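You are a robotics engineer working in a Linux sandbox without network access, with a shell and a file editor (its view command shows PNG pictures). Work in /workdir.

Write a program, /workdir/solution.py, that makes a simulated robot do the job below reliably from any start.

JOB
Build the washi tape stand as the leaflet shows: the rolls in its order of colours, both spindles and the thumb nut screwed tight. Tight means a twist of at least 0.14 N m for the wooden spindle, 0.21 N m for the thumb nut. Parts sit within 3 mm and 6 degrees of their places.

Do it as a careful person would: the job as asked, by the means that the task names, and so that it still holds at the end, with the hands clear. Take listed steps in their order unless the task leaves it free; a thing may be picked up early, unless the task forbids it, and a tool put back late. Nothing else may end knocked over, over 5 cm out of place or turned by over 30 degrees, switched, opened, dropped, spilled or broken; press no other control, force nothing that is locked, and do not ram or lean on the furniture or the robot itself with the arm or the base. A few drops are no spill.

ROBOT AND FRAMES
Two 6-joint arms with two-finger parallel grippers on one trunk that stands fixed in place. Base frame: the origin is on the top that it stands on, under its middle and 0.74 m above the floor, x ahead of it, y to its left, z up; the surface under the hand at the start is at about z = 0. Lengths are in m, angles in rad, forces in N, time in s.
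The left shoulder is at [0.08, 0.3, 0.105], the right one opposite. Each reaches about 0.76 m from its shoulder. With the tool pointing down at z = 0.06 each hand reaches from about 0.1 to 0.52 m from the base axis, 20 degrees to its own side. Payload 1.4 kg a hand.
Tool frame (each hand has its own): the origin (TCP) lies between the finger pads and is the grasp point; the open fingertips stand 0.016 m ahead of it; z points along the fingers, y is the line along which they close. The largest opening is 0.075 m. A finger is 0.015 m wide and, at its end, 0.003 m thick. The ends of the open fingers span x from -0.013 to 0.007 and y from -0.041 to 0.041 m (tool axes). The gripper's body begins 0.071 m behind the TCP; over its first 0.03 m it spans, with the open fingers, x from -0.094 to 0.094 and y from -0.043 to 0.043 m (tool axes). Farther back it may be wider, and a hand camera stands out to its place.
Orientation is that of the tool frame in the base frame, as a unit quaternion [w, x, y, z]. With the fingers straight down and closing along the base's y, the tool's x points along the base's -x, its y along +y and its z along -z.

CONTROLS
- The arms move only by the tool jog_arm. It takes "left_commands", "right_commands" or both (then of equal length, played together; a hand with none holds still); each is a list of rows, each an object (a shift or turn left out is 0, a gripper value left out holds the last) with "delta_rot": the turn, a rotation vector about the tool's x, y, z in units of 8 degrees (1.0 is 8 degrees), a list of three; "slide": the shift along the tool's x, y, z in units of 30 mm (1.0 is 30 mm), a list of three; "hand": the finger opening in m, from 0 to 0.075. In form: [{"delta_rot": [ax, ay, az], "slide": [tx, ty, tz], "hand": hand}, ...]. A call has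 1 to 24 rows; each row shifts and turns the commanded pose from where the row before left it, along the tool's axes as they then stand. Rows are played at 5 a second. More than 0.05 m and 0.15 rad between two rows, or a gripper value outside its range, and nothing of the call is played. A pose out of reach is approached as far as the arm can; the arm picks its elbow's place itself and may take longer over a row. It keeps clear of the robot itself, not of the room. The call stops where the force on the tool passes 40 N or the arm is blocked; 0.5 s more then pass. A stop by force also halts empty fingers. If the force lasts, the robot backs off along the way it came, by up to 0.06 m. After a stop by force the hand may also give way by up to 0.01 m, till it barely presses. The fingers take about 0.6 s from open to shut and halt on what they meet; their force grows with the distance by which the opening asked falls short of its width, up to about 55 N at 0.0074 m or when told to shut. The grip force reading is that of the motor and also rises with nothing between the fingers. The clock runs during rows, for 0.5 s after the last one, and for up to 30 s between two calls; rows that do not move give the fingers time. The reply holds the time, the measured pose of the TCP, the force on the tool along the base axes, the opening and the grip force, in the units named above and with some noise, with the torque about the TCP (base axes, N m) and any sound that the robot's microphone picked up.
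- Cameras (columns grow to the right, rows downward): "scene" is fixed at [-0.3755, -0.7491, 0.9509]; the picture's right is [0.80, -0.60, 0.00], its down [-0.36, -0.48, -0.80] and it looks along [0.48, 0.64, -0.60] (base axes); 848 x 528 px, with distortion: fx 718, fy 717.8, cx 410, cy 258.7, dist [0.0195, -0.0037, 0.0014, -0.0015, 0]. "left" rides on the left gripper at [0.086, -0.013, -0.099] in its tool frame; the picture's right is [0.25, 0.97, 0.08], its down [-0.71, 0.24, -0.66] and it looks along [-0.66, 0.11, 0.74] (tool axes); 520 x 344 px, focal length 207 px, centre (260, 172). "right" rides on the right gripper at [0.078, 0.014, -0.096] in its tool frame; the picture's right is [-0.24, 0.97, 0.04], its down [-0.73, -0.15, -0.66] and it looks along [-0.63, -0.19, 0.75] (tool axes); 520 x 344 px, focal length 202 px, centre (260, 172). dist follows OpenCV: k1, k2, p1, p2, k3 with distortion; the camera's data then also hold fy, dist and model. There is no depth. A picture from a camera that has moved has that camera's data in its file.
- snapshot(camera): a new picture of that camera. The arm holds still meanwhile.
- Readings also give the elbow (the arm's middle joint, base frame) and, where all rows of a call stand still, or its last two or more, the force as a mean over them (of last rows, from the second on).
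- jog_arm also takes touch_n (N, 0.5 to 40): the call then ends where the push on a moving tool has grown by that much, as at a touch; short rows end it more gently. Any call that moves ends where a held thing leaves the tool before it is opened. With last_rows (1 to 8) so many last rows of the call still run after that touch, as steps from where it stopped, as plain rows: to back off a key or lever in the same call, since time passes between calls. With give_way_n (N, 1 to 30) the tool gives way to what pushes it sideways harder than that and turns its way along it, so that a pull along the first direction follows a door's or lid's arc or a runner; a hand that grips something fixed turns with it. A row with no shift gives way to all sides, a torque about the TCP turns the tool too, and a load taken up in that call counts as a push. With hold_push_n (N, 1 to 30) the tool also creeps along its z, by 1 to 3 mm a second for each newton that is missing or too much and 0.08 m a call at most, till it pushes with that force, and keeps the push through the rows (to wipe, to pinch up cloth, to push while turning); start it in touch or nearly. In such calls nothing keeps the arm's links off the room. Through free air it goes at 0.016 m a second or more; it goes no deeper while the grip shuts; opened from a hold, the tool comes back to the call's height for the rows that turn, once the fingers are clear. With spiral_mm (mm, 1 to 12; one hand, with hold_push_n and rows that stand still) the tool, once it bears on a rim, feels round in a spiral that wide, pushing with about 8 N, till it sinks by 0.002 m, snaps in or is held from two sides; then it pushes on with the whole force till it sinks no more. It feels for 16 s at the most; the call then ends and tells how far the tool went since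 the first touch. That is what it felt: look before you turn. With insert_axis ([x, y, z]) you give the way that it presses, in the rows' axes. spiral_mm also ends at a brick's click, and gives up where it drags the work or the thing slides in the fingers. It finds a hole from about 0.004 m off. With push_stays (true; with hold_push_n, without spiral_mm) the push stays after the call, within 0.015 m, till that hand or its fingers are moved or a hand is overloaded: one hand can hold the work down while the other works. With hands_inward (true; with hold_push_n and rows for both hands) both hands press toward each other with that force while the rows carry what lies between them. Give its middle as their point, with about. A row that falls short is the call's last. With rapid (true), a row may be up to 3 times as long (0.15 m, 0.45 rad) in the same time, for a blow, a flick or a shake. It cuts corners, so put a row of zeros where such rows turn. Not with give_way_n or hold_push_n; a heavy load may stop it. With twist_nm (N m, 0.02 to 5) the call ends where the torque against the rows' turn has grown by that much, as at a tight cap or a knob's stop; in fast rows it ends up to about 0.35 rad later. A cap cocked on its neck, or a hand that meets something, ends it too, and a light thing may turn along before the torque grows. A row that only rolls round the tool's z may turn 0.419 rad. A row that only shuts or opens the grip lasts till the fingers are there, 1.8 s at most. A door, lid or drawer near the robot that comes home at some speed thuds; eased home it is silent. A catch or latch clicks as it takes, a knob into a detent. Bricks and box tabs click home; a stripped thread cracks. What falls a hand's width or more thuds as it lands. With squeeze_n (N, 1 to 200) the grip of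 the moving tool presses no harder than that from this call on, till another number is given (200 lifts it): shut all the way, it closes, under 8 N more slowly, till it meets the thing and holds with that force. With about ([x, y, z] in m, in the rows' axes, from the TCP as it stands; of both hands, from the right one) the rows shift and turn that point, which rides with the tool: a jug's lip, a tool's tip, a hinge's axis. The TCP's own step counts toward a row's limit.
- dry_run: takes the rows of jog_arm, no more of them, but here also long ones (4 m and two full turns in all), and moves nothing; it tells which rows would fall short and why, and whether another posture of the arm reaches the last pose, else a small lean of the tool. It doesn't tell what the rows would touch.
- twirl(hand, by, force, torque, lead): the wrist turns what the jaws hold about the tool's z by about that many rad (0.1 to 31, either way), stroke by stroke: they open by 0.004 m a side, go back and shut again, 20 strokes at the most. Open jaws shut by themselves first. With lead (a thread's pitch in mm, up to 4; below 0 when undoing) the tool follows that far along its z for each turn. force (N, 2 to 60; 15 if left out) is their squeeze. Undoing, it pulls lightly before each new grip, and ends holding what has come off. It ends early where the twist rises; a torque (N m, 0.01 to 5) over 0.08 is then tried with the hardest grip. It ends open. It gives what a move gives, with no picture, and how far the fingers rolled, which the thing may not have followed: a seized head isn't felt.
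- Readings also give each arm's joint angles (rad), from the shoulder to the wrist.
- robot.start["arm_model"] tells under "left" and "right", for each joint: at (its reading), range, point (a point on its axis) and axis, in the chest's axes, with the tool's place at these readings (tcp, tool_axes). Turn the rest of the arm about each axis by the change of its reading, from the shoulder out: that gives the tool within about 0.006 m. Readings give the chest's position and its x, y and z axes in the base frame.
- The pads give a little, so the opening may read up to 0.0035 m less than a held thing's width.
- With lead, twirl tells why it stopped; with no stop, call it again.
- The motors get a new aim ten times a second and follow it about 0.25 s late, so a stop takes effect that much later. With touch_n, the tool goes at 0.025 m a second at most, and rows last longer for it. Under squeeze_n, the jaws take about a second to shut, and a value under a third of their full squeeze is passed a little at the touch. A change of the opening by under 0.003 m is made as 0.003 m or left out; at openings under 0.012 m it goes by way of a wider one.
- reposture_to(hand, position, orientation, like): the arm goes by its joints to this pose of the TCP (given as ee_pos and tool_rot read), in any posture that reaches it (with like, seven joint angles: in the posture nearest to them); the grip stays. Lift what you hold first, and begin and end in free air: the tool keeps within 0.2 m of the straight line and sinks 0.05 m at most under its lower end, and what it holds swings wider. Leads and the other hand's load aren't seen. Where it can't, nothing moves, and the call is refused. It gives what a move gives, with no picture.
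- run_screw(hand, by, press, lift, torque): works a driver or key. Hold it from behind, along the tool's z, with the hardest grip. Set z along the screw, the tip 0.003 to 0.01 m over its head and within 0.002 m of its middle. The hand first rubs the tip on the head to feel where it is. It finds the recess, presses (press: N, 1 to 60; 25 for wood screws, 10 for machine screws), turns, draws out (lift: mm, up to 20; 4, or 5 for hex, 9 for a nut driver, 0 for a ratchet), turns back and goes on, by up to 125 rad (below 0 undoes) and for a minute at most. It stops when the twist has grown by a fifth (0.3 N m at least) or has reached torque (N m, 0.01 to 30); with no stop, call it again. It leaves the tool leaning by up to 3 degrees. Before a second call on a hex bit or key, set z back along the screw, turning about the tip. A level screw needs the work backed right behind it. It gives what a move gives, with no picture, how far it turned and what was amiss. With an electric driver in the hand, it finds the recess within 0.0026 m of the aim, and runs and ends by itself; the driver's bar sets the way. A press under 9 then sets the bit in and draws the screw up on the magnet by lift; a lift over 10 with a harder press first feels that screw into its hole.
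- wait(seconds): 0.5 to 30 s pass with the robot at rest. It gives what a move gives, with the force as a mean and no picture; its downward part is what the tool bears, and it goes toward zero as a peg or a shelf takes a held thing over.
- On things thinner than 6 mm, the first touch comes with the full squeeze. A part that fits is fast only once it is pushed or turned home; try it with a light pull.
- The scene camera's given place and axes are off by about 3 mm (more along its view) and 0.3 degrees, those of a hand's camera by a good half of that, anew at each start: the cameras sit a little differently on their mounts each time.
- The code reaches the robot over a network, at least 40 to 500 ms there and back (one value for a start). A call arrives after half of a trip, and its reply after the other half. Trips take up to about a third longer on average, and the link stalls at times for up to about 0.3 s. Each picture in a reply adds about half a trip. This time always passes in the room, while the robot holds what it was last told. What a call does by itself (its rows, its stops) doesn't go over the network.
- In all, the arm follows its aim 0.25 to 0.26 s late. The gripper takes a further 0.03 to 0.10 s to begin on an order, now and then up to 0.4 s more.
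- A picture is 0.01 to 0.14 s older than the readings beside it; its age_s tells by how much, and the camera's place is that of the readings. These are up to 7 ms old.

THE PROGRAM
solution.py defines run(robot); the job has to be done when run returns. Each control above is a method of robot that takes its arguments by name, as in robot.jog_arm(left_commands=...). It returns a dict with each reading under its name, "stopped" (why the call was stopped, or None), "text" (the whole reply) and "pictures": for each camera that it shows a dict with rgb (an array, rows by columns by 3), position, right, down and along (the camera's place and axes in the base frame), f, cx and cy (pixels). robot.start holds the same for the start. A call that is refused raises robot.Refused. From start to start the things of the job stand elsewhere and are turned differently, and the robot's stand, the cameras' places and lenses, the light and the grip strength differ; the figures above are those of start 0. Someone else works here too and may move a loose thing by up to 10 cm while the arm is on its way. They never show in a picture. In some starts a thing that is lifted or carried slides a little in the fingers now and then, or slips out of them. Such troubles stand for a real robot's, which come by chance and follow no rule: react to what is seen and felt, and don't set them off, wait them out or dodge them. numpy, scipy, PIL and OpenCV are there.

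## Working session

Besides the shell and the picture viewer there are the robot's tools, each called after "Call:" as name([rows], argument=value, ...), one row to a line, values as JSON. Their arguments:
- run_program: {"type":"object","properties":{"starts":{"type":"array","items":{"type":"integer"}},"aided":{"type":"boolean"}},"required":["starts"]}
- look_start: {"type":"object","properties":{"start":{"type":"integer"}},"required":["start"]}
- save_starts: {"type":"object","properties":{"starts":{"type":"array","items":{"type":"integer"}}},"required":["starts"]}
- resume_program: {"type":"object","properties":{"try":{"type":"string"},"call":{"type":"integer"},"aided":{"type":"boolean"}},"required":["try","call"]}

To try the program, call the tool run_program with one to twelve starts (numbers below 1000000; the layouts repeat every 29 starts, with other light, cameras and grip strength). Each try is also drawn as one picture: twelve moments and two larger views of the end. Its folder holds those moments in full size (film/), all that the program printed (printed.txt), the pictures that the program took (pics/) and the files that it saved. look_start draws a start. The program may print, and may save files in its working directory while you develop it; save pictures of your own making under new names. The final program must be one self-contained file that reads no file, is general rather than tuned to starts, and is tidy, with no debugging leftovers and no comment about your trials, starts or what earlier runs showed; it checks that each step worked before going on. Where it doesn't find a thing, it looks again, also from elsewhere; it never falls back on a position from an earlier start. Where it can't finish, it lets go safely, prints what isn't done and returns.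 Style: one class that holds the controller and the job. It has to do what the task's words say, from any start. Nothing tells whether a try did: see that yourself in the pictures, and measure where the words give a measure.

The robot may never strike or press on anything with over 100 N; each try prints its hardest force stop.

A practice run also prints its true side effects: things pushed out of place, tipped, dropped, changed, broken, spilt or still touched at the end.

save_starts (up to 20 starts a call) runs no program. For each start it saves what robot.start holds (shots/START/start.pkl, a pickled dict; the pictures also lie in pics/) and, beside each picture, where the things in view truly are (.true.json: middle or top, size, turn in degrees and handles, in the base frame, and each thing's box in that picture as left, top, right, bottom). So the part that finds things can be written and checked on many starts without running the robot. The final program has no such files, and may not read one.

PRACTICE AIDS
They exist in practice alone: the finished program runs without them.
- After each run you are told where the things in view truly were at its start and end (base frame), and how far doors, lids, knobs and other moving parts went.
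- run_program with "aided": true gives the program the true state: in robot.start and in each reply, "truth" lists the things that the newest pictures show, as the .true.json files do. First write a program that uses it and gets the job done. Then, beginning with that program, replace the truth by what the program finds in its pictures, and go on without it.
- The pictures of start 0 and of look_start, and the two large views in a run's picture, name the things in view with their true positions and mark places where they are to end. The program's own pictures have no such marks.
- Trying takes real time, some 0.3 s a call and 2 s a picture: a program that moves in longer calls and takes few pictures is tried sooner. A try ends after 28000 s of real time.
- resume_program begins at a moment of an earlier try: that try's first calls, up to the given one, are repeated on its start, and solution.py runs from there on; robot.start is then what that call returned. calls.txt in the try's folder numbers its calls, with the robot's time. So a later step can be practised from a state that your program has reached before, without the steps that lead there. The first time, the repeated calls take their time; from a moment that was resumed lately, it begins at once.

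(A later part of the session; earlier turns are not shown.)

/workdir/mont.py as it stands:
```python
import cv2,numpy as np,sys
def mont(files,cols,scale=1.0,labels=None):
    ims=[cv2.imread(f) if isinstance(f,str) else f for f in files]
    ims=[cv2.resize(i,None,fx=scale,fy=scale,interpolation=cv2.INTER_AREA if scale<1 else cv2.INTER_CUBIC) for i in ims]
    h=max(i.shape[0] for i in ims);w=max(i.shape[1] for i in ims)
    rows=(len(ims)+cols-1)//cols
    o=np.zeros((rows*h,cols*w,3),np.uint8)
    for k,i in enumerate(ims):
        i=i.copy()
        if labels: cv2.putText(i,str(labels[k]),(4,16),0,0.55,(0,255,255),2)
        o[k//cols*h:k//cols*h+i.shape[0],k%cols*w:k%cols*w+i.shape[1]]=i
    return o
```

```bash
cd /workdir; ls -R runs/004_start0 | head -60; cut -c1-420 runs/004_start0/printed.txt | head -120; head -20 runs/004_start0/calls.txt
```

```text
runs/004_start0:
calls.txt
film
film.png
log.pkl
pics
printed.txt
solution.py

runs/004_start0/film:
00_0s.png
01_5s.png
02_5s.png
03_11s.png
04_16s.png
05_16s.png
06_22s.png
07_22s.png
08_27s.png
09_33s.png
10_33s.png
11_33s.png

runs/004_start0/pics:
000_left.json
000_left.png
000_right.json
000_right.png
000_scene.json
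000_scene.png
036_left.json
036_left.png
037_scene.json
037_scene.png
dict_keys(['stopped', 'text', 'time', 'left_ee_pos', 'left_tool_rot', 'left_wrist_force', 'left_moment', 'left_finger_gap', 'left_finger_force', 'left_joint angles', 'left_elbow', 'right_ee_pos', 'right_tool_rot', 'right_wrist_force', 'right_moment', 'right_finger_gap', 'right_finger_force', 'right_joint angles', 'right_elbow', 'chest position', 'chest axes', 'truth', 'pictures', 'arm_model'])
jog_arm wall 0.58 {'time': 0.8, 'stopped': None, 'left_ee_pos': [0.398, 0.2938, 0.1141], 'left_tool_rot': [-0.003, 0.001, 1.0, -0.005], 'left_wrist_force': [0.2, -0.2, 1.2], 'left_moment': [0.02, -0.01, 0.02], 'left_finger_gap': 0.075, 'left_joint angles': [0.012, 0.436, 0.0, 1.337, 1.375, 1.56, 0.01]} []
time: 0.8
left_ee_pos: [0.398, 0.2938, 0.1141]
left_tool_rot: [-0.003, 0.001, 1.0, -0.005]
left_wrist_force: [0.2, -0.2, 1.2]
left_mean force: [0.09, 0.29, -0.08]
left_moment: [0.02, -0.01, 0.02]
left_finger_gap: 0.075
left_finger_force: 0.1
left_joint angles: [0.012, 0.436, 0.0, 1.337, 1.375, 1.56, 0.01]
left_elbow: [0.1911, 0.2981, 0.3439]
right_ee_pos: [0.4009, -0.2948, 0.1194]
right_tool_rot: [-0.005, -0.009, 1.0, 0.005]
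right_wrist_force: [0.2, -1.1, -0.4]
right_mean force: [-0.24, 0.22, 0.25]
right_moment: [-0.01, 0.0, 0.03]
right_finger_gap: 0.075
right_finger_force: 0.0
right_joint angles: [0.01, 0.454, 0.0, 1.29, 1.408, 1.56, -0.007]
right_elbow: [0.1961, -0.299, 0.342]
left joints allow a turn about the tool's z of: [2.094, -2.094]
chest position: [0.0001, 0.0, 0.1049]
chest axes: [[1.0, 0.0, 0.0], [0.0, 1.0, 0.0], [0.0, 0.0, 1.0]]
dict_keys(['stopped', 'text', 'time', 'left_ee_pos', 'left_tool_rot', 'left_wrist_force', 'left_mean force', 'left_moment', 'left_finger_gap', 'left_finger_force', 'left_joint angles', 'left_elbow', 'right_ee_pos', 'right_tool_rot', 'right_wrist_force', 'right_mean force', 'right_moment', 'right_finger_gap', 'right_finger_force', 'right_joint angles', 'right_elbow', "left joints allow a turn about the tool's z of", '
jog_arm wall 0.53 {'time': 1.6, 'stopped': None, 'left_ee_pos': [0.398, 0.2938, 0.1141], 'left_tool_rot': [-0.003, 0.001, 1.0, -0.005], 'left_wrist_force': [-0.3, -0.6, -0.3], 'left_moment': [-0.03, -0.03, -0.01], 'left_finger_gap': 0.075, 'left_joint angles': [0.012, 0.436, 0.0, 1.337, 1.375, 1.56, 0.01]} []
jog_arm wall 0.84 {'time': 2.8, 'stopped': None, 'left_ee_pos': [0.3063, 0.295, 0.1151], 'left_tool_rot': [-0.011, 0.0, 1.0, -0.005], 'left_wrist_force': [2.9, -0.3, 0.3], 'left_moment': [0.02, 0.08, 0.03], 'left_finger_gap': 0.075, 'left_joint angles': [0.01, 0.091, 0.0, 1.773, 1.299, 1.56, 0.01]} []
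jog_arm wall 0.52 {'time': 3.6, 'stopped': None, 'left_ee_pos': [0.3054, 0.2949, 0.1146], 'left_tool_rot': [-0.013, 0.0, 1.0, -0.005], 'left_wrist_force': [1.7, -0.9, 1.3], 'left_moment': [-0.01, 0.05, -0.04], 'left_finger_gap': 0.075, 'left_joint angles': [0.012, 0.091, 0.0, 1.777, 1.3, 1.56, 0.01]} []
jog_arm wall 0.51 {'time': 4.4, 'stopped': None, 'left_ee_pos': [0.3054, 0.2949, 0.1146], 'left_tool_rot': [-0.013, 0.0, 1.0, -0.005], 'left_wrist_force': [1.8, -0.6, 0.4], 'left_moment': [0.0, 0.04, 0.02], 'left_finger_gap': 0.075, 'left_joint angles': [0.012, 0.091, 0.0, 1.777, 1.3, 1.56, 0.01]} []
jog_arm wall 0.54 {'time': 5.2, 'stopped': None, 'left_ee_pos': [0.3054, 0.2948, 0.1146], 'left_tool_rot': [-0.013, 0.001, 1.0, -0.005], 'left_wrist_force': [0.7, 1.3, 0.9], 'left_moment': [-0.01, 0.05, 0.01], 'left_finger_gap': 0.075, 'left_joint angles': [0.012, 0.091, 0.0, 1.777, 1.3, 1.56, 0.01]} []
jog_arm wall 0.89 {'time': 6.0, 'stopped': None, 'left_ee_pos': [0.3069, 0.2944, 0.1142], 'left_tool_rot': [-0.011, 0.001, 1.0, -0.005], 'left_wrist_force': [0.9, 0.1, -0.3], 'left_moment': [0.01, 0.06, 0.02], 'left_finger_gap': 0.075, 'left_joint angles': [0.014, 0.093, 0.0, 1.777, 1.295, 1.56, 0.012]} []
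jog_arm wall 0.52 {'time': 6.8, 'stopped': None, 'left_ee_pos': [0.3064, 0.2938, 0.1142], 'left_tool_rot': [-0.011, 0.002, 1.0, -0.005], 'left_wrist_force': [-1.4, 0.6, 0.0], 'left_moment': [0.02, 0.02, -0.01], 'left_finger_gap': 0.075, 'left_joint angles': [0.016, 0.093, 0.0, 1.777, 1.295, 1.56, 0.012]} []
jog_arm wall 0.50 {'time': 7.6, 'stopped': None, 'left_ee_pos': [0.3066, 0.2948, 0.1142], 'left_tool_rot': [-0.011, 0.0, 1.0, -0.005], 'left_wrist_force': [-1.6, -1.0, -0.8], 'left_moment': [-0.02, 0.04, 0.01], 'left_finger_gap': 0.075, 'left_joint angles': [0.012, 0.093, 0.0, 1.777, 1.295, 1.56, 0.01]} []
jog_arm wall 0.48 {'time': 8.4, 'stopped': None, 'left_ee_pos': [0.3073, 0.2942, 0.1145], 'left_tool_rot': [-0.01, 0.001, 1.0, -0.005], 'left_wrist_force': [-1.4, 0.1, -0.6], 'left_moment': [0.02, 0.03, -0.02], 'left_finger_gap': 0.075, 'left_joint angles': [0.014, 0.093, 0.0, 1.775, 1.295, 1.56, 0.012]} []
jog_arm wall 0.49 {'time': 9.2, 'stopped': None, 'left_ee_pos': [0.3086, 0.2935, 0.1156], 'left_tool_rot': [-0.009, 0.002, 1.0, -0.005], 'left_wrist_force': [-2.1, -0.2, -0.6], 'left_moment': [0.01, -0.03, 0.03], 'left_finger_gap': 0.075, 'left_joint angles': [0.016, 0.094, 0.0, 1.768, 1.297, 1.56, 0.012]} []
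jog_arm wall 0.51 {'time': 10.0, 'stopped': None, 'left_ee_pos': [0.3091, 0.2952, 0.1149], 'left_tool_rot': [-0.009, 0.001, 1.0, -0.005], 'left_wrist_force': [-0.9, 0.1, -0.8], 'left_moment': [0.01, 0.0, -0.02], 'left_finger_gap': 0.075, 'left_joint angles': [0.01, 0.096, 0.0, 1.768, 1.295, 1.56, 0.01]} []
jog_arm wall 0.50 {'time': 10.8, 'stopped': None, 'left_ee_pos': [0.3096, 0.2957, 0.1154], 'left_tool_rot': [-0.008, 0.0, 1.0, -0.005], 'left_wrist_force': [-1.7, -1.2, 0.1], 'left_moment': [0.02, 0.01, 0.0], 'left_finger_gap': 0.075, 'left_joint angles': [0.009, 0.096, 0.0, 1.766, 1.295, 1.56, 0.009]} []
jog_arm wall 0.80 {'time': 11.6, 'stopped': None, 'left_ee_pos': [0.3097, 0.2957, 0.1154], 'left_tool_rot': [-0.008, 0.0, 1.0, -0.005], 'left_wrist_force': [-1.3, -0.8, -0.2], 'left_moment': [0.0, 0.03, -0.02], 'left_finger_gap': 0.075, 'left_joint angles': [0.009, 0.096, 0.0, 1.766, 1.295, 1.56, 0.009]} []
jog_arm wall 0.51 {'time': 12.4, 'stopped': None, 'left_ee_pos': [0.3097, 0.2969, 0.1153], 'left_tool_rot': [-0.007, 0.0, 1.0, -0.005], 'left_wrist_force': [0.1, 0.1, 0.1], 'left_moment': [0.03, 0.03, 0.01], 'left_finger_gap': 0.075, 'left_joint angles': [0.005, 0.096, 0.0, 1.766, 1.295, 1.56, 0.005]} []
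jog_arm wall 0.48 {'time': 13.2, 'stopped': None, 'left_ee_pos': [0.3097, 0.2972, 0.1153], 'left_tool_rot': [-0.007, 0.0, 1.0, -0.005], 'left_wrist_force': [0.2, -0.8, 0.0], 'left_moment': [0.02, 0.01, 0.01], 'left_finger_gap': 0.075, 'left_joint angles': [0.003, 0.096, 0.0, 1.766, 1.295, 1.56, 0.003]} []
jog_arm wall 0.51 {'time': 14.0, 'stopped': None, 'left_ee_pos': [0.3096, 0.2982, 0.1153], 'left_tool_rot': [-0.007, -0.001, 1.0, -0.005], 'left_wrist_force': [-1.0, -0.5, 0.1], 'left_moment': [0.0, 0.01, -0.01], 'left_finger_gap': 0.075, 'left_joint angles': [0.0, 0.096, 0.0, 1.766, 1.295, 1.56, 0.0]} []
jog_arm wall 0.55 {'time': 14.8, 'stopped': None, 'left_ee_pos': [0.3096, 0.298, 0.1154], 'left_tool_rot': [-0.007, -0.001, 1.0, -0.005], 'left_wrist_force': [-0.9, -0.7, -0.5], 'left_moment': [0.0, 0.03, 0.01], 'left_finger_gap': 0.075, 'left_joint angles': [0.0, 0.096, 0.0, 1.766, 1.295, 1.56, 0.002]} []
jog_arm wall 0.54 {'time': 15.5, 'stopped': None, 'left_ee_pos': [0.3096, 0.2977, 0.1152], 'left_tool_rot': [-0.008, 0.0, 1.0, -0.005], 'left_wrist_force': [-0.5, -0.8, -0.2], 'left_moment': [0.04, 0.04, 0.05], 'left_finger_gap': 0.075, 'left_joint angles': [0.002, 0.096, 0.0, 1.766, 1.295, 1.56, 0.002]} []
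jog_arm wall 0.53 {'time': 16.4, 'stopped': None, 'left_ee_pos': [0.3098, 0.2975, 0.1153], 'left_tool_rot': [-0.008, 0.001, 1.0, -0.005], 'left_wrist_force': [-0.3, 0.2, -0.8], 'left_moment': [0.04, 0.06, 0.04], 'left_finger_gap': 0.075, 'left_joint angles': [0.003, 0.096, 0.0, 1.766, 1.295, 1.56, 0.002]} []
jog_arm wall 0.86 {'time': 17.2, 'stopped': None, 'left_ee_pos': [0.3096, 0.2969, 0.1151], 'left_tool_rot': [-0.008, 0.001, 1.0, -0.005], 'left_wrist_force': [-0.3, 0.7, -0.8], 'left_moment': [0.03, 0.05, 0.01], 'left_finger_gap': 0.075, 'left_joint angles': [0.005, 0.096, 0.0, 1.766, 1.295, 1.56, 0.003]} []
jog_arm wall 0.50 {'time': 17.9, 'stopped': None, 'left_ee_pos': [0.3096, 0.2968, 0.1151], 'left_tool_rot': [-0.008, 0.001, 1.0, -0.005], 'left_wrist_force': [0.3, 0.3, -0.6], 'left_moment': [0.01, 0.02, 0.03], 'left_finger_gap': 0.075, 'left_joint angles': [0.005, 0.096, 0.0, 1.766, 1.295, 1.56, 0.003]} []
jog_arm wall 0.53 {'time': 18.7, 'stopped': None, 'left_ee_pos': [0.3099, 0.2961, 0.1151], 'left_tool_rot': [-0.008, 0.001, 1.0, -0.005], 'left_wrist_force': [-1.4, -0.4, -0.4], 'left_moment': [0.03, 0.04, -0.03], 'left_finger_gap': 0.075, 'left_joint angles': [0.007, 0.096, 0.0, 1.766, 1.295, 1.56, 0.005]} []
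jog_arm wall 0.51 {'time': 19.5, 'stopped': None, 'left_ee_pos': [0.3105, 0.2961, 0.1148], 'left_tool_rot': [-0.006, 0.001, 1.0, -0.005], 'left_wrist_force': [-0.4, -0.2, -0.2], 'left_moment': [0.0, 0.01, -0.01], 'left_finger_gap': 0.075, 'left_joint angles': [0.007, 0.096, 0.0, 1.766, 1.29, 1.56, 0.005]} []
jog_arm wall 0.55 {'time': 20.3, 'stopped': None, 'left_ee_pos': [0.3104, 0.2961, 0.1148], 'left_tool_rot': [-0.006, 0.001, 1.0, -0.005], 'left_wrist_force': [-1.0, -0.1, -0.4], 'left_moment': [-0.01, -0.03, -0.03], 'left_finger_gap': 0.075, 'left_joint angles': [0.007, 0.096, 0.0, 1.766, 1.292, 1.56, 0.005]} []
jog_arm wall 0.54 {'time': 21.1, 'stopped': None, 'left_ee_pos': [0.3116, 0.2954, 0.1148], 'left_tool_rot': [-0.004, 0.001, 1.0, -0.005], 'left_wrist_force': [-0.9, 0.6, -0.4], 'left_moment': [-0.01, 0.0, -0.01], 'left_finger_gap': 0.075, 'left_joint angles': [0.01, 0.096, 0.0, 1.766, 1.286, 1.56, 0.009]} []
jog_arm wall 0.55 {'time': 21.9, 'stopped': None, 'left_ee_pos': [0.3128, 0.2953, 0.1143], 'left_tool_rot': [-0.001, 0.001, 1.0, -0.005], 'left_wrist_force': [-0.3, 0.9, 0.4], 'left_moment': [0.01, 0.01, -0.01], 'left_finger_gap': 0.075, 'left_joint angles': [0.01, 0.096, 0.0, 1.766, 1.281, 1.56, 0.009]} []
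jog_arm wall 0.89 {'time': 22.7, 'stopped': None, 'left_ee_pos': [0.3127, 0.2954, 0.1144], 'left_tool_rot': [-0.001, 0.001, 1.0, -0.005], 'left_wrist_force': [0.4, 0.7, -0.8], 'left_moment': [0.02, 0.04, -0.02], 'left_finger_gap': 0.075, 'left_joint angles': [0.009, 0.096, 0.0, 1.766, 1.281, 1.56, 0.009]} []
jog_arm wall 0.55 {'time': 23.5, 'stopped': None, 'left_ee_pos': [0.3127, 0.2956, 0.1135], 'left_tool_rot': [-0.001, 0.001, 1.0, -0.005], 'left_wrist_force': [-0.7, 0.4, 0.3], 'left_moment': [-0.01, 0.03, -0.02], 'left_finger_gap': 0.075, 'left_joint angles': [0.009, 0.096, 0.0, 1.77, 1.276, 1.56, 0.007]} []
jog_arm wall 0.86 {'time': 24.7, 'stopped': None, 'left_ee_pos': [0.3109, 0.2069, 0.1093], 'left_tool_rot': [-0.008, 0.001, 1.0, -0.005], 'left_wrist_force': [-1.2, 1.2, -1.7], 'left_moment': [0.01, 0.0, -0.02], 'left_finger_gap': 0.075, 'left_joint angles': [0.298, 0.154, 0.0, 1.726, 1.274, 1.557, 0.297]} []
wait wall 1.01 {'time': 26.3, 'stopped': None, 'left_ee_pos': [0.311, 0.2068, 0.1093], 'left_tool_rot': [-0.007, 0.001, 1.0, -0.005], 'left_wrist_force': [-1.1, 0.6, 0.0], 'left_moment': [-0.02, 0.05, 0.0], 'left_finger_gap': 0.075, 'left_joint angles': [0.298, 0.154, 0.0, 1.726, 1.274, 1.557, 0.297]} []
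time: 26.3
left_ee_pos: [0.311, 0.2068, 0.1093]
left_tool_rot: [-0.007, 0.001, 1.0, -0.005]
left_wrist_force: [-1.1, 0.6, 0.0]
left_mean force: [-1.14, 0.58, -0.54]
left_moment: [-0.02, 0.05, 0.0]
left_finger_gap: 0.075
left_finger_force: 0.2
left_joint angles: [0.298, 0.154, 0.0, 1.726, 1.274, 1.557, 0.297]
left_elbow: [0.118, 0.2819, 0.366]
right_ee_pos: [0.4009, -0.2948, 0.1195]
right_tool_rot: [-0.005, -0.009, 1.0, 0.005]
right_wrist_force: [-0.1, -0.7, 0.2]
right_mean force: [-0.06, -0.15, -0.17]
right_moment: [0.03, 0.02, 0.03]
right_finger_gap: 0.075
right_finger_force: 0.0
right_joint angles: [0.01, 0.454, 0.0, 1.29, 1.408, 1.56, -0.007]
right_elbow: [0.1958, -0.299, 0.342]
chest position: [0.0001, 0.0, 0.1049]
chest axes: [[1.0, 0.0, 0.0], [0.0, 1.0, 0.0], [0.0, 0.0, 1.0]]
snapshot wall 0.51 {'time': None, 'stopped': None, 'left_ee_pos': None, 'left_tool_rot': None, 'left_wrist_force': None, 'left_moment': None, 'left_finger_gap': None, 'left_joint angles': None} ['left']
taken
dict_keys(['stopped', 'text', 'taken', 'truth', 'pictures'])
[{'name': 'iron stand base', 'centre': [0.383, 0.088, 0.051], 'size': [0.16, 0.07, 0.102], 'yaw': -91.0, 'tilt': 0, 'foot_top_z': [0.0, 0.102]}, {'name': 'brass tube', 'centre': [0.196, 0.02, 0.032], 'size': [0.014, 0.014, 0.065], 'yaw': -101.0, 'tilt': 0, 'foot_top_z': [0.0, 0.064]}, {'name': 'red dotty washi roll', 'centre': [0.306, -0.12, 0.007], 'size': [0.044, 0.043, 0.015], 'yaw': -158.0, 'tilt': 0, 'foot_top_z
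snapshot wall 0.94 {'time': None, 'stopped': None, 'left_ee_pos': None, 'left_tool_rot': None, 'left_wrist_force': None, 'left_moment': None, 'left_finger_gap': None, 'left_joint angles': None} ['scene']
dry_run wall 0.17 {'time': None, 'stopped': None, 'left_ee_pos': None, 'left_tool_rot': None, 'left_wrist_force': None, 'left_moment': None, 'left_finger_gap': None, 'left_joint angles': None} []
left hand would fall short: row 1, 2, 3 (row 1: joint 4 at its end (1 is at the shoulder); short by 0.024 m and 0.0 rad; no clear posture reaches the last pose from here)
dict_keys(['stopped', 'text', 'left hand would fall short', 'truth', 'pictures'])
twirl wall 4.52 {'time': 33.3, 'stopped': 'the jaws are shut, and hold nothing', 'left_ee_pos': [0.3113, 0.2064, 0.1083], 'left_tool_rot': [-0.008, -0.002, 1.0, -0.004], 'left_wrist_force': [-0.8, 0.1, -0.2], 'left_moment': [0.0, -0.01, -0.02], 'left_finger_gap': 0.0, 'left_joint angles': [0.3, 0.157, 0.0, 1.726, 1.272, 1.559, 0.304]} []
time: 33.3
left_ee_pos: [0.3113, 0.2064, 0.1083]
left_tool_rot: [-0.008, -0.002, 1.0, -0.004]
left_wrist_force: [-0.8, 0.1, -0.2]
left_mean force: [-0.9, 0.3, -0.52]
left_moment: [0.0, -0.01, -0.02]
left_finger_gap: 0.0
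left_finger_force: 0.0
left_joint angles: [0.3, 0.157, 0.0, 1.726, 1.272, 1.559, 0.304]
left_elbow: [0.118, 0.2819, 0.366]
right_ee_pos: [0.4009, -0.2948, 0.1194]
right_tool_rot: [-0.005, -0.009, 1.0, 0.005]
right_wrist_force: [0.3, -0.5, 0.7]
right_mean force: [0.07, 0.04, 0.1]
right_moment: [0.0, -0.04, 0.0]
right_finger_gap: 0.075
right_finger_force: 0.0
right_joint angles: [0.01, 0.454, 0.0, 1.29, 1.408, 1.56, -0.007]
right_elbow: [0.1958, -0.299, 0.342]
chest position: [0.0001, 0.0, 0.1049]
chest axes: [[1.0, 0.0, 0.0], [0.0, 1.0, 0.0], [0.0, 0.0, 1.0]]
fingers rolled: 0.0
strokes: 0
stopped: the jaws are shut, and hold nothing
dict_keys(['stopped', 'text', 'time', 'left_ee_pos', 'left_tool_rot', 'left_wrist_force', 'left_mean force', 'left_moment', 'left_finger_gap', 'left_finger_force', 'left_joint angles', 'left_elbow', 'right_ee_pos', 'right_tool_rot', 'right_wrist_force', 'right_mean force', 'right_moment', 'right_finger_gap', 'right_finger_force', 'right_joint angles', 'right_elbow', 'chest position', 'chest axes', 'fingers rolled', '
1 0.8 s jog_arm
2 1.6 s jog_arm
3 2.8 s jog_arm
4 3.6 s jog_arm
5 4.4 s jog_arm
6 5.2 s jog_arm
7 6.0 s jog_arm
8 6.8 s jog_arm
9 7.6 s jog_arm
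10 8.4 s jog_arm
11 9.2 s jog_arm
12 10.0 s jog_arm
13 10.8 s jog_arm
14 11.6 s jog_arm
15 12.4 s jog_arm
16 13.2 s jog_arm
17 14.0 s jog_arm
18 14.8 s jog_arm
19 15.5 s jog_arm
20 16.4 s jog_arm
```

View /workdir/runs/004_start0/film.png

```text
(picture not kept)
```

```bash
cd /workdir && cat > lib0.py <<'E'
import numpy as np, pickle, time, os
from scipy.spatial.transform import Rotation as Rot
np.set_printoptions(precision=4,suppress=True,linewidth=200)
def q2R(q): return Rot.from_quat([q[1],q[2],q[3],q[0]]).as_matrix()
def R2q(R):
    q=Rot.from_matrix(R).as_quat(); return [q[3],q[0],q[1],q[2]]
def expm(v): return Rot.from_rotvec(np.asarray(v,float)).as_matrix()
def logm(R): return Rot.from_matrix(R).as_rotvec()
DOWN=np.diag([-1.,1,-1])
def att(yaw,pitch=0,roll=0):
    return expm([0,0,yaw])@expm([0,-pitch,0])@expm([roll,0,0])@DOWN
class Kin:
    def __init__(s,m,chest):
        k=[0,1,3,4,5,6]
        s.at=np.array(m['at'])[k];s.rng=np.array(m['range'])[k];s.pt=np.array(m['point'])[k]+chest
        s.ax=np.array(m['axis'])[k];s.ax/=np.linalg.norm(s.ax,axis=1)[:,None]
        s.tcp=np.array(m['tcp'])+chest;s.R0=Rot.from_matrix(np.array(m['tool_axes']).T).as_matrix()
    def fk(s,q,full=False):
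        R=np.eye(3);t=np.zeros(3);P=[];A=[]
        for j in range(6):
            P.append(R@s.pt[j]+t);A.append(R@s.ax[j])
            Rj=expm(s.ax[j]*(q[j]-s.at[j]))
            t=t+R@(s.pt[j]-Rj@s.pt[j]);R=R@Rj
        p=R@s.tcp+t
        if full: return p,R@s.R0,np.array(P),np.array(A)
        return p,R@s.R0
    def ik(s,p,R,q):
        q=np.array(q,float)
        for it in range(40):
            pc,Rc,P,A=s.fk(q,True)
            e=np.r_[p-pc,0.2*logm(R@Rc.T)]
            if np.linalg.norm(e)<1e-5: break
            J=np.vstack([np.cross(A,pc-P).T,0.2*A.T])
            d=np.linalg.solve(J.T@J+1e-5*np.eye(6),J.T@e)
            q+=d*min(1,0.4/np.abs(d).max())
        m=min((q-s.rng[:,0]).min(),(s.rng[:,1]-q).min())
        return q,(m if np.linalg.norm(e)<1e-3 else -1)
class Dev:
    def __init__(s,robot):
        s.robot=robot;s.r=dict(robot.start);s.log=[('start',{},robot.start)]
        am=robot.start.get('arm_model') or pickle.load(open('/workdir/shots/0/start.pkl','rb'))['arm_model']
        s.kin={h:Kin(am[h],np.array(s.r['chest position'])) for h in ('left','right')}
        s.cmd={h:s.pose(h) for h in s.kin}
    def pose(s,h): return np.array(s.r[h+'_ee_pos']),q2R(s.r[h+'_tool_rot'])
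    def q(s,h): return np.array(s.r[h+'_joint angles'])[[0,1,3,4,5,6]]
    def call(s,name,**k):
        r=getattr(s.robot,name)(**k);s.log.append((name,k,r))
        if 'time' in r: s.r=r
        return r
    def snap(s,c): return s.call('snapshot',camera=c)['pictures'][c]
    def show(s,h,tag=''):
        p,R=s.pose(h);pc,Rc=s.cmd[h]
        print(tag,len(s.log)-1,'t',s.r['time'],s.r['stopped'],'p',p,'err mm',np.round((p-pc)*1e3,1),'deg',np.round(np.degrees(logm(R@Rc.T)),2),'F',s.r[h+'_wrist_force'],'M',s.r[h+'_moment'],'gap',s.r[h+'_finger_gap'],s.r[h+'_finger_force'],flush=True)
    def move(s,h,p,R=None,hand=None,step=0.04,still=0,**k):
        p0,R0=s.cmd[h];p=np.array(p,float)
        if R is None: R=R0
        w=logm(R0.T@R);n=max(1,int(np.ceil(max(np.linalg.norm(p-p0)/step,np.linalg.norm(w)/0.14))))
        rows=[]
        for i in range(n):
            Ri=R0@expm(w*i/n)
            rows.append({'slide':list(Ri.T@(p-p0)/n/0.03),'delta_rot':list(w/n/np.radians(8))})
            if hand is not None: rows[-1]['hand']=hand
        rows+=[{'slide':[0,0,0]}]*still
        for i in range(0,len(rows),24):
            r=s.call('jog_arm',**{h+'_commands':rows[i:i+24]},**k)
            if r['stopped']: break
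        s.cmd[h]=(p,R);s.show(h,'move')
        if r['stopped']: s.cmd[h]=s.pose(h)
        return r
    def grip(s,h,w,n=1,**k):
        r=s.call('jog_arm',**{h+'_commands':[{'hand':w}]*n},**k);s.show(h,'grip');return r
    def save(s): pickle.dump(s.log,open('log.pkl','wb'))
E
cat > solution.py <<'E'
import sys; sys.path.insert(0,'/workdir')
from lib0 import *
def run(robot):
    d=Dev(robot);rng=np.random.default_rng(1)
    h='left';n=0
    p,R=d.pose(h)
    d.move(h,[p[0]-0.05,p[1],0.17],att(np.arctan2(p[1]-0.3,p[0]-0.06),0.2))
    while n<40:
        az=rng.uniform(-1.2,0.3);r=rng.uniform(0.2,0.38);z=rng.uniform(0.145,0.22)
        p=np.array([0.06+r*np.cos(az),0.3+r*np.sin(az),z])
        R=att(az,rng.uniform(-0.3,0.5),rng.uniform(-0.4,0.4))@expm([0,0,rng.uniform(-1.7,1.7)])
        q,m=d.kin[h].ik(p,R,d.q(h))
        if m<0.03 or np.abs(q-d.q(h)).max()>1.0: continue
        al=R@np.array([-0.66,0.11,0.74])
        if al[2]>-0.68: continue
        d.move(h,p,R,still=1);d.snap(h);n+=1
        if n%8==0: d.snap('scene')
    for p,R in [([0.3,0.2,0.15],att(0,0.1)),([0.3,0.21,0.15],att(0,0.1)),([0.28,0.1,0.15],att(-0.7,0.1))]:
        r=d.call('reposture_to',hand=h,position=p,orientation=R2q(R));d.cmd[h]=(np.array(p),R);d.show(h,'repost');d.snap(h)
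    print(r['text'])
    d.save()
E
```

```text
(no output)
```

Call:
run_program(starts=[4,13,6], aided=true)

```text
start 4: the program ran to its end; ended at 94 s after 92 calls; force stops 0; side effects: none; picture: runs/005_start4/film.png
truly, at the start (base frame, m): iron stand base middle [0.347, 0.172, 0.049], turned -94.0 degrees; brass tube middle [0.218, 0.248, 0.031], turned -50.0 degrees; red dotty washi roll middle [0.166, 0.341, 0.006], turned 44.0 degrees; orange dotty washi roll middle [0.468, 0.283, 0.006], turned 30.0 degrees; yellow dotty washi roll middle [0.427, 0.11, 0.006], turned 102.0 degrees; green dotty washi roll middle [0.436, 0.201, 0.006], turned -41.0 degrees; teal dotty washi roll middle [0.224, 0.362, 0.006], turned 131.0 degrees; blue dotty washi roll middle [0.255, 0.008, 0.006], turned 159.0 degrees; purple dotty washi roll middle [0.306, -0.057, 0.006], turned -53.0 degrees; pink dotty washi roll middle [0.159, 0.459, 0.006], turned 9.0 degrees; keeper bar middle [0.345, 0.379, 0.004], turned -171.0 degrees; wooden spindle middle [0.144, 0.23, 0.013], turned -158.0 degrees; wooden spindle middle [0.198, 0.111, 0.013], turned 101.0 degrees; thumb nut middle [0.153, 0.03, 0.006], turned 22.0 degrees; starry backing board middle [0.366, -0.355, 0.014], turned -97.0 degrees; brass press cap middle [0.334, -0.24, 0.005], turned 100.0 degrees
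truly, at the end (base frame, m): iron stand base middle [0.347, 0.172, 0.049], turned -94.0 degrees; brass tube middle [0.218, 0.248, 0.031], turned -50.0 degrees; red dotty washi roll middle [0.166, 0.341, 0.006], turned 44.0 degrees; orange dotty washi roll middle [0.468, 0.283, 0.006], turned 30.0 degrees; yellow dotty washi roll middle [0.427, 0.11, 0.006], turned 102.0 degrees; green dotty washi roll middle [0.436, 0.201, 0.006], turned -41.0 degrees; teal dotty washi roll middle [0.224, 0.362, 0.006], turned 131.0 degrees; blue dotty washi roll middle [0.255, 0.008, 0.006], turned 159.0 degrees; purple dotty washi roll middle [0.306, -0.057, 0.006], turned -53.0 degrees; pink dotty washi roll middle [0.159, 0.459, 0.006], turned 9.0 degrees; keeper bar middle [0.345, 0.379, 0.004], turned -171.0 degrees; wooden spindle middle [0.144, 0.23, 0.013], turned -158.0 degrees; wooden spindle middle [0.198, 0.111, 0.013], turned 101.0 degrees; thumb nut middle [0.153, 0.03, 0.006], turned 22.0 degrees; starry backing board middle [0.366, -0.355, 0.014], turned -97.0 degrees; brass press cap middle [0.334, -0.24, 0.005], turned 100.0 degrees
e 67 t 73.0 None p [0.1957 0.1411 0.1789] err mm [ 0.9  1.  -1.2] deg [-0.2  -0.24  0.69] F [0.3, 0.6, -0.6] M [0.03, -0.04, 0.01] gap 0.075 0.1
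move 70 t 75.5 None p [0.1935 0.1448 0.1481] err mm [-0.7 -1.3 -0. ] deg [-0.63  0.29  0.39] F [-0.1, 0.5, -0.4] M [-0.03, 0.01, 0.03] gap 0.075 0.0
move 72 t 78.7 None p [0.1638 0.0509 0.1553] err mm [-2.2  5.4  1.3] deg [0.02 0.64 0.44] F [0.2, 1.8, 0.3] M [0.01, -0.01, -0.02] gap 0.075 0.0
move 74 t 80.5 None p [0.1743 0.1286 0.1907] err mm [-0.7 -5.2  0.9] deg [-1.18  0.48  0.03] F [0.2, -0.7, 0.9] M [-0.01, 0.01, 0.01] gap 0.075 0.1
move 76 t 82.3 None p [0.208  0.0077 0.1651] err mm [-1.3  2.1  4.9] deg [-1.03  0.54  0.66] F [-0.5, -0.1, 1.3] M [0.01, -0.01, 0.02] gap 0.075 0.1
move 78 t 84.5 None p [0.2226 0.1313 0.1514] err mm [-0.2  0.3 -1.9] deg [-0.11 -0.29  0.2 ] F [-1.0, 1.4, -1.8] M [-0.02, -0.06, -0.02] gap 0.075 0.1
move 80 t 86.4 None p [0.2812 0.1689 0.181 ] err mm [-2.5 -1.4 -0.3] deg [-0.13  0.89 -0.07] F [0.2, -1.3, -0.1] M [-0.01, 0.05, 0.02] gap 0.075 0.0
move 82 t 87.9 None p [0.2362 0.1403 0.1829] err mm [ 0.2 -2.5  2.5] deg [-1.43 -0.22 -0.2 ] F [-0.1, -0.1, 0.7] M [-0.01, 0.0, 0.0] gap 0.075 0.1
move 84 t 89.6 None p [0.2602 0.1717 0.1679] err mm [ 0.2 -0.4 -1.2] deg [-0.33 -0.38  0.4 ] F [-1.4, 1.0, -1.0] M [0.0, -0.04, 0.04] gap 0.075 0.0
repost 87 t 91.6 None p [0.2948 0.2024 0.1499] err mm [-5.2  2.4 -0.1] deg [ 0.7   0.46 -0.31] F [0.1, -0.1, -0.5] M [0.01, 0.03, -0.02] gap 0.075 0.1
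repost 89 t 92.7 None p [0.2976 0.2103 0.1497] err mm [-2.4  0.3 -0.3] deg [0.69 0.46 0.03] F [1.5, -2.0, 1.0] M [0.01, 0.01, 0.04] gap 0.075 0.0
repost 91 t 94.1 None p [0.2792 0.1025 0.15  ] err mm [-0.8  2.5  0. ] deg [ 0.54 -0.2   0.22] F [0.3, 1.7, -0.6] M [0.05, -0.02, 0.0] gap 0.075 0.0
time: 94.1
left_ee_pos: [0.2792, 0.1025, 0.15]
left_tool_rot: [0.047, 0.341, 0.939, -0.012]
left_wrist_force: [0.3, 1.7, -0.6]
left_moment: [0.05, -0.02, 0.0]
left_finger_gap: 0.075
left_finger_force: 0.0
left_joint angles: [0.735, 0.171, 0.0, 1.527, 1.346, 1.583, 0.038]
left_elbow: [0.1083, 0.2571, 0.3651]
right_ee_pos: [0.3983, -0.2954, 0.1202]
right_tool_rot: [-0.011, -0.011, 1.0, 0.007]
right_wrist_force: [-0.5, -1.3, -0.6]
right_moment: [0.01, 0.02, -0.01]
right_finger_gap: 0.075
right_finger_force: 0.0
right_joint angles: [0.009, 0.456, 0.0, 1.288, 1.421, 1.559, -0.014]
right_elbow: [0.1961, -0.2991, 0.342]
chest position: [0.0, -0.0001, 0.105]
chest axes: [[1.0, 0.0, 0.0], [0.0, 1.0, 0.0], [0.0, 0.0, 1.0]]

start 13: the program ran to its end; ended at 120 s after 92 calls; force stops 0; side effects: none; picture: runs/005_start13/film.png
truly, at the start (base frame, m): iron stand base middle [0.284, 0.071, 0.045], turned 176.0 degrees; brass tube middle [0.227, -0.006, 0.026], turned -45.0 degrees; red dotty washi roll middle [0.475, 0.079, 0.002], turned 11.0 degrees; orange dotty washi roll middle [0.47, -0.171, 0.002], turned -126.0 degrees; yellow dotty washi roll middle [0.362, -0.015, 0.002], turned -143.0 degrees; green dotty washi roll middle [0.277, 0.33, 0.002], turned 54.0 degrees; teal dotty washi roll middle [0.374, -0.077, 0.002], turned 28.0 degrees; blue dotty washi roll middle [0.268, 0.234, 0.002], turned -106.0 degrees; purple dotty washi roll middle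 [0.164, 0.264, 0.002], turned 79.0 degrees; pink dotty washi roll middle [0.372, -0.139, 0.002], turned 16.0 degrees; keeper bar middle [0.349, 0.279, -0.001], turned 107.0 degrees; wooden spindle middle [0.448, 0.246, 0.008], turned -66.0 degrees; wooden spindle middle [0.437, 0.125, 0.008], turned 58.0 degrees; thumb nut middle [0.121, 0.182, 0.001], turned -69.0 degrees; brass press cap middle [0.39, -0.33, 0.001], turned 62.0 degrees; brass press cap middle [0.338, -0.274, 0.001], turned 126.0 degrees
truly, at the end (base frame, m): iron stand base middle [0.284, 0.071, 0.045], turned 176.0 degrees; brass tube middle [0.227, -0.006, 0.026], turned -45.0 degrees; red dotty washi roll middle [0.475, 0.079, 0.002], turned 11.0 degrees; orange dotty washi roll middle [0.47, -0.171, 0.002], turned -126.0 degrees; yellow dotty washi roll middle [0.362, -0.015, 0.002], turned -143.0 degrees; green dotty washi roll middle [0.277, 0.33, 0.002], turned 54.0 degrees; teal dotty washi roll middle [0.374, -0.077, 0.002], turned 28.0 degrees; blue dotty washi roll middle [0.268, 0.234, 0.002], turned -106.0 degrees; purple dotty washi roll middle [0.164, 0.264, 0.002], turned 79.0 degrees; pink dotty washi roll middle [0.372, -0.139, 0.002], turned 16.0 degrees; keeper bar middle [0.349, 0.279, -0.001], turned 107.0 degrees; wooden spindle middle [0.448, 0.246, 0.008], turned -66.0 degrees; wooden spindle middle [0.437, 0.125, 0.008], turned 58.0 degrees; thumb nut middle [0.121, 0.182, 0.001], turned -69.0 degrees; brass press cap middle [0.39, -0.33, 0.001], turned 62.0 degrees; brass press cap middle [0.338, -0.274, 0.001], turned 126.0 degrees
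one p [0.1949 0.1407 0.1782] err mm [ 0.1  0.6 -1.9] deg [-0.2  -0.24  0.69] F [-0.3, 0.5, -1.8] M [-0.04, -0.04, 0.01] gap 0.075 0.1
move 70 t 94.7 None p [0.1928 0.1453 0.148 ] err mm [-1.4 -0.8 -0.1] deg [-0.75 -0.13  0.58] F [-1.3, 0.9, -0.5] M [-0.01, 0.0, 0.01] gap 0.075 0.1
move 72 t 98.4 None p [0.1652 0.0502 0.1546] err mm [-0.8  4.7  0.6] deg [0.03 0.81 0.59] F [-0.6, 1.5, -1.0] M [0.0, 0.01, 0.04] gap 0.075 0.0
move 74 t 100.7 None p [0.1743 0.1297 0.1902] err mm [-0.7 -4.1  0.4] deg [-1.02  0.07  0.46] F [-0.3, -0.7, -0.1] M [-0.02, -0.01, 0.0] gap 0.075 0.0
move 76 t 103.1 None p [0.2096 0.0075 0.1656] err mm [0.3 1.9 5.4] deg [-0.97  0.41  0.57] F [0.5, 0.4, 0.8] M [0.0, 0.05, -0.01] gap 0.075 0.0
move 78 t 105.8 None p [0.222  0.1313 0.1525] err mm [-0.8  0.3 -0.8] deg [-0.41 -0.71  0.33] F [-1.1, 0.3, -0.5] M [0.0, -0.02, 0.03] gap 0.075 0.2
move 80 t 108.3 None p [0.2827 0.1692 0.1813] err mm [-1.  -1.1  0. ] deg [-0.29  0.4   0.13] F [-0.9, -0.1, 0.1] M [0.03, 0.04, 0.01] gap 0.075 0.1
move 82 t 110.3 None p [0.2376 0.1407 0.1835] err mm [ 1.6 -2.1  3.1] deg [-1.54 -0.38  0.04] F [0.2, 0.3, 0.0] M [-0.03, -0.03, -0.01] gap 0.075 0.0
move 84 t 112.5 None p [0.26   0.1724 0.1682] err mm [ 0.   0.3 -0.9] deg [-0.44 -0.94  0.39] F [-1.8, 0.8, -1.7] M [0.02, -0.03, 0.0] gap 0.075 0.0
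repost 87 t 115.4 None p [0.2978 0.2011 0.1494] err mm [-2.2  1.1 -0.6] deg [ 0.49  0.11 -0.66] F [-1.6, -0.1, -1.2] M [0.03, 0.02, -0.03] gap 0.075 0.2
repost 89 t 117.1 None p [0.3003 0.209  0.1495] err mm [ 0.3 -1.  -0.5] deg [ 0.46 -0.    0.02] F [-0.3, -0.7, -0.2] M [0.03, 0.0, 0.02] gap 0.075 0.0
repost 91 t 119.2 None p [0.2798 0.1018 0.1505] err mm [-0.2  1.8  0.5] deg [ 0.04 -0.5   0.68] F [-1.8, 2.1, -0.8] M [-0.05, 0.02, -0.01] gap 0.075 0.1
time: 119.2
left_ee_pos: [0.2798, 0.1018, 0.1505]
left_tool_rot: [0.051, 0.337, 0.94, -0.015]
left_wrist_force: [-1.8, 2.1, -0.8]
left_moment: [-0.05, 0.02, -0.01]
left_finger_gap: 0.075
left_finger_force: 0.1
left_joint angles: [0.733, 0.166, 0.0, 1.531, 1.339, 1.581, 0.045]
left_elbow: [0.107, 0.2571, 0.3651]
right_ee_pos: [0.3959, -0.295, 0.1237]
right_tool_rot: [-0.015, 0.0, 1.0, 0.005]
right_wrist_force: [-0.8, -0.4, -0.1]
right_moment: [0.02, -0.01, 0.0]
right_finger_gap: 0.075
right_finger_force: 0.0
right_joint angles: [0.009, 0.454, 0.0, 1.276, 1.442, 1.56, 0.009]
right_elbow: [0.1959, -0.2989, 0.3422]
chest position: [-0.0001, -0.0002, 0.105]
chest axes: [[1.0, 0.0, 0.0], [0.0, 1.0, 0.0], [0.0, 0.0, 1.0]]

start 6: the program ran to its end; ended at 96 s after 92 calls; force stops 0; side effects: none; picture: runs/005_start6/film.png
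truly, at the start (base frame, m): iron stand base middle [0.236, 0.112, 0.048], turned -91.0 degrees; brass tube middle [0.187, -0.014, 0.03], turned -79.0 degrees; red dotty washi roll middle [0.164, 0.362, 0.005], turned -72.0 degrees; orange dotty washi roll middle [0.219, -0.184, 0.005], turned -80.0 degrees; yellow dotty washi roll middle [0.244, -0.087, 0.005], turned -172.0 degrees; green dotty washi roll middle [0.245, 0.266, 0.005], turned -98.0 degrees; teal dotty washi roll middle [0.145, 0.238, 0.005], turned -108.0 degrees; blue dotty washi roll middle [0.31, -0.042, 0.005], turned 39.0 degrees; purple dotty washi roll middle [0.012, -0.122, 0.005], turned 144.0 degrees; pink dotty washi roll middle [0.309, 0.038, 0.005], turned -112.0 degrees; keeper bar middle [0.319, 0.3, 0.003], turned 100.0 degrees; wooden spindle middle [0.145, 0.033, 0.012], turned -82.0 degrees; wooden spindle middle [0.376, -0.104, 0.012], turned -146.0 degrees; thumb nut middle [0.013, 0.132, 0.005], turned 14.0 degrees; brass press cap middle [0.376, -0.262, 0.004], turned 52.0 degrees; brass press cap middle [0.329, -0.194, 0.004], turned 122.0 degrees
truly, at the end (base frame, m): iron stand base middle [0.236, 0.112, 0.048], turned -91.0 degrees; brass tube middle [0.187, -0.014, 0.03], turned -79.0 degrees; red dotty washi roll middle [0.164, 0.362, 0.005], turned -72.0 degrees; orange dotty washi roll middle [0.219, -0.184, 0.005], turned -80.0 degrees; yellow dotty washi roll middle [0.244, -0.087, 0.005], turned -172.0 degrees; green dotty washi roll middle [0.245, 0.266, 0.005], turned -98.0 degrees; teal dotty washi roll middle [0.145, 0.238, 0.005], turned -108.0 degrees; blue dotty washi roll middle [0.31, -0.042, 0.005], turned 39.0 degrees; purple dotty washi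 roll middle [0.012, -0.122, 0.005], turned 144.0 degrees; pink dotty washi roll middle [0.309, 0.038, 0.005], turned -112.0 degrees; keeper bar middle [0.319, 0.3, 0.003], turned 100.0 degrees; wooden spindle middle [0.145, 0.033, 0.012], turned -82.0 degrees; wooden spindle middle [0.376, -0.104, 0.012], turned -146.0 degrees; thumb nut middle [0.013, 0.132, 0.005], turned 14.0 degrees; brass press cap middle [0.376, -0.262, 0.004], turned 52.0 degrees; brass press cap middle [0.329, -0.194, 0.004], turned 122.0 degrees
 74.5 None p [0.1943 0.1399 0.1778] err mm [-0.5 -0.2 -2.3] deg [0.01 0.02 0.77] F [-0.4, 1.2, -0.6] M [-0.02, -0.01, 0.0] gap 0.0749 0.0
move 70 t 77.1 None p [0.1934 0.1462 0.1469] err mm [-0.8  0.1 -1.2] deg [-0.34  0.36  0.76] F [-1.4, 1.0, -0.6] M [-0.04, 0.0, 0.01] gap 0.0749 0.0
move 72 t 80.2 None p [0.1652 0.0508 0.1533] err mm [-0.8  5.3 -0.7] deg [0.38 0.51 0.73] F [-0.5, 1.2, -0.3] M [0.02, 0.05, 0.03] gap 0.0749 0.0
move 74 t 82.0 None p [0.1746 0.1287 0.1924] err mm [-0.4 -5.1  2.6] deg [-1.16  0.38  0.29] F [0.1, -1.1, 1.1] M [-0.03, 0.02, -0.01] gap 0.0749 0.1
move 76 t 84.0 None p [0.2092 0.0086 0.1666] err mm [-0.1  3.   6.4] deg [-1.19  0.23  0.67] F [-0.2, -0.3, 0.5] M [0.01, 0.02, -0.01] gap 0.0749 0.1
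move 78 t 86.1 None p [0.2219 0.1312 0.1485] err mm [-0.9  0.2 -4.8] deg [ 0.56 -0.34  0.09] F [-0.7, -0.7, -0.1] M [0.0, -0.03, -0.02] gap 0.0749 0.0
move 80 t 88.1 None p [0.2817 0.1674 0.1818] err mm [-2.  -2.9  0.5] deg [-0.4  0.6  0.1] F [0.7, -0.8, 0.9] M [-0.01, 0.01, 0.03] gap 0.0749 0.1
move 82 t 89.6 None p [0.2365 0.1394 0.1823] err mm [ 0.5 -3.4  1.9] deg [-1.47 -0.09 -0.25] F [0.0, 0.9, -0.5] M [-0.04, 0.02, -0.09] gap 0.0749 0.1
move 84 t 91.4 None p [0.2589 0.1727 0.1659] err mm [-1.1  0.6 -3.2] deg [0.26 0.02 0.29] F [-0.3, -1.0, 0.5] M [-0.01, -0.01, 0.08] gap 0.0749 0.0
repost 87 t 93.4 None p [0.2948 0.2029 0.1491] err mm [-5.2  2.9 -0.9] deg [ 0.6   0.57 -0.54] F [-0.6, 1.2, -1.1] M [0.03, 0.02, 0.0] gap 0.0749 0.0
repost 89 t 94.6 None p [0.2975 0.2107 0.149 ] err mm [-2.5  0.7 -1. ] deg [0.57 0.57 0.03] F [0.4, -1.2, 0.0] M [0.05, 0.03, 0.0] gap 0.0749 0.1
repost 91 t 96.0 None p [0.279  0.1038 0.1501] err mm [-1.   3.8  0.1] deg [ 0.13 -0.29  0.57] F [-1.5, 2.5, -2.4] M [-0.01, -0.06, -0.01] gap 0.0749 0.1
time: 96.0
left_ee_pos: [0.279, 0.1038, 0.1501]
left_tool_rot: [0.049, 0.338, 0.94, -0.015]
left_wrist_force: [-1.5, 2.5, -2.4]
left_moment: [-0.01, -0.06, -0.01]
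left_finger_gap: 0.0749
left_finger_force: 0.1
left_joint angles: [0.73, 0.164, 0.0, 1.534, 1.342, 1.58, 0.038]
left_elbow: [0.1068, 0.2579, 0.3659]
right_ee_pos: [0.4005, -0.2946, 0.1195]
right_tool_rot: [-0.006, 0.0, 1.0, 0.006]
right_wrist_force: [0.6, 0.3, 0.6]
right_moment: [0.01, 0.01, 0.01]
right_finger_gap: 0.0749
right_finger_force: 0.0
right_joint angles: [0.009, 0.454, 0.0, 1.29, 1.41, 1.559, 0.009]
right_elbow: [0.1959, -0.2991, 0.3419]
chest position: [-0.0003, 0.0001, 0.1052]
chest axes: [[1.0, 0.0, 0.0], [0.0, 1.0, 0.0], [0.0, 0.0, 1.0]]
```

```bash
cd /workdir && cat > v1.py <<'E'
from lib0 import *
from mont import *
def proj(p,X):
    X=np.asarray(X)-p['position'];z=X@p['along']
    return np.stack([p['f']*(X@p['right'])/z+p['cx'],p['f']*(X@p['down'])/z+p['cy']],-1)
log=pickle.load(open('runs/005_start4/log.pkl','rb'))
T=log[0][2]['truth']
ims=[];lab=[]
for k,(n,a,r) in enumerate(log):
    if n=='snapshot' and 'left' in r['pictures']:
        p=r['pictures']['left'];im=p['rgb'][...,::-1].copy()
        for t in T:
            if 'roll' in t['name'] and (np.array(t['centre'])-p['position'])@p['along']>0.05:
                a=np.linspace(0,6.3,30);X=np.array(t['centre'])+np.c_[0.022*np.cos(a),0.022*np.sin(a),0.0075+0*a]
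                cv2.polylines(im,[proj(p,X).astype(np.int32)],True,(0,255,255))
        ims.append(im);lab.append(k)
cv2.imwrite('tmp/m1.jpg',mont(ims[:12],3,1.2,lab))
E
python3 v1.py
```

```text
(no output)
```

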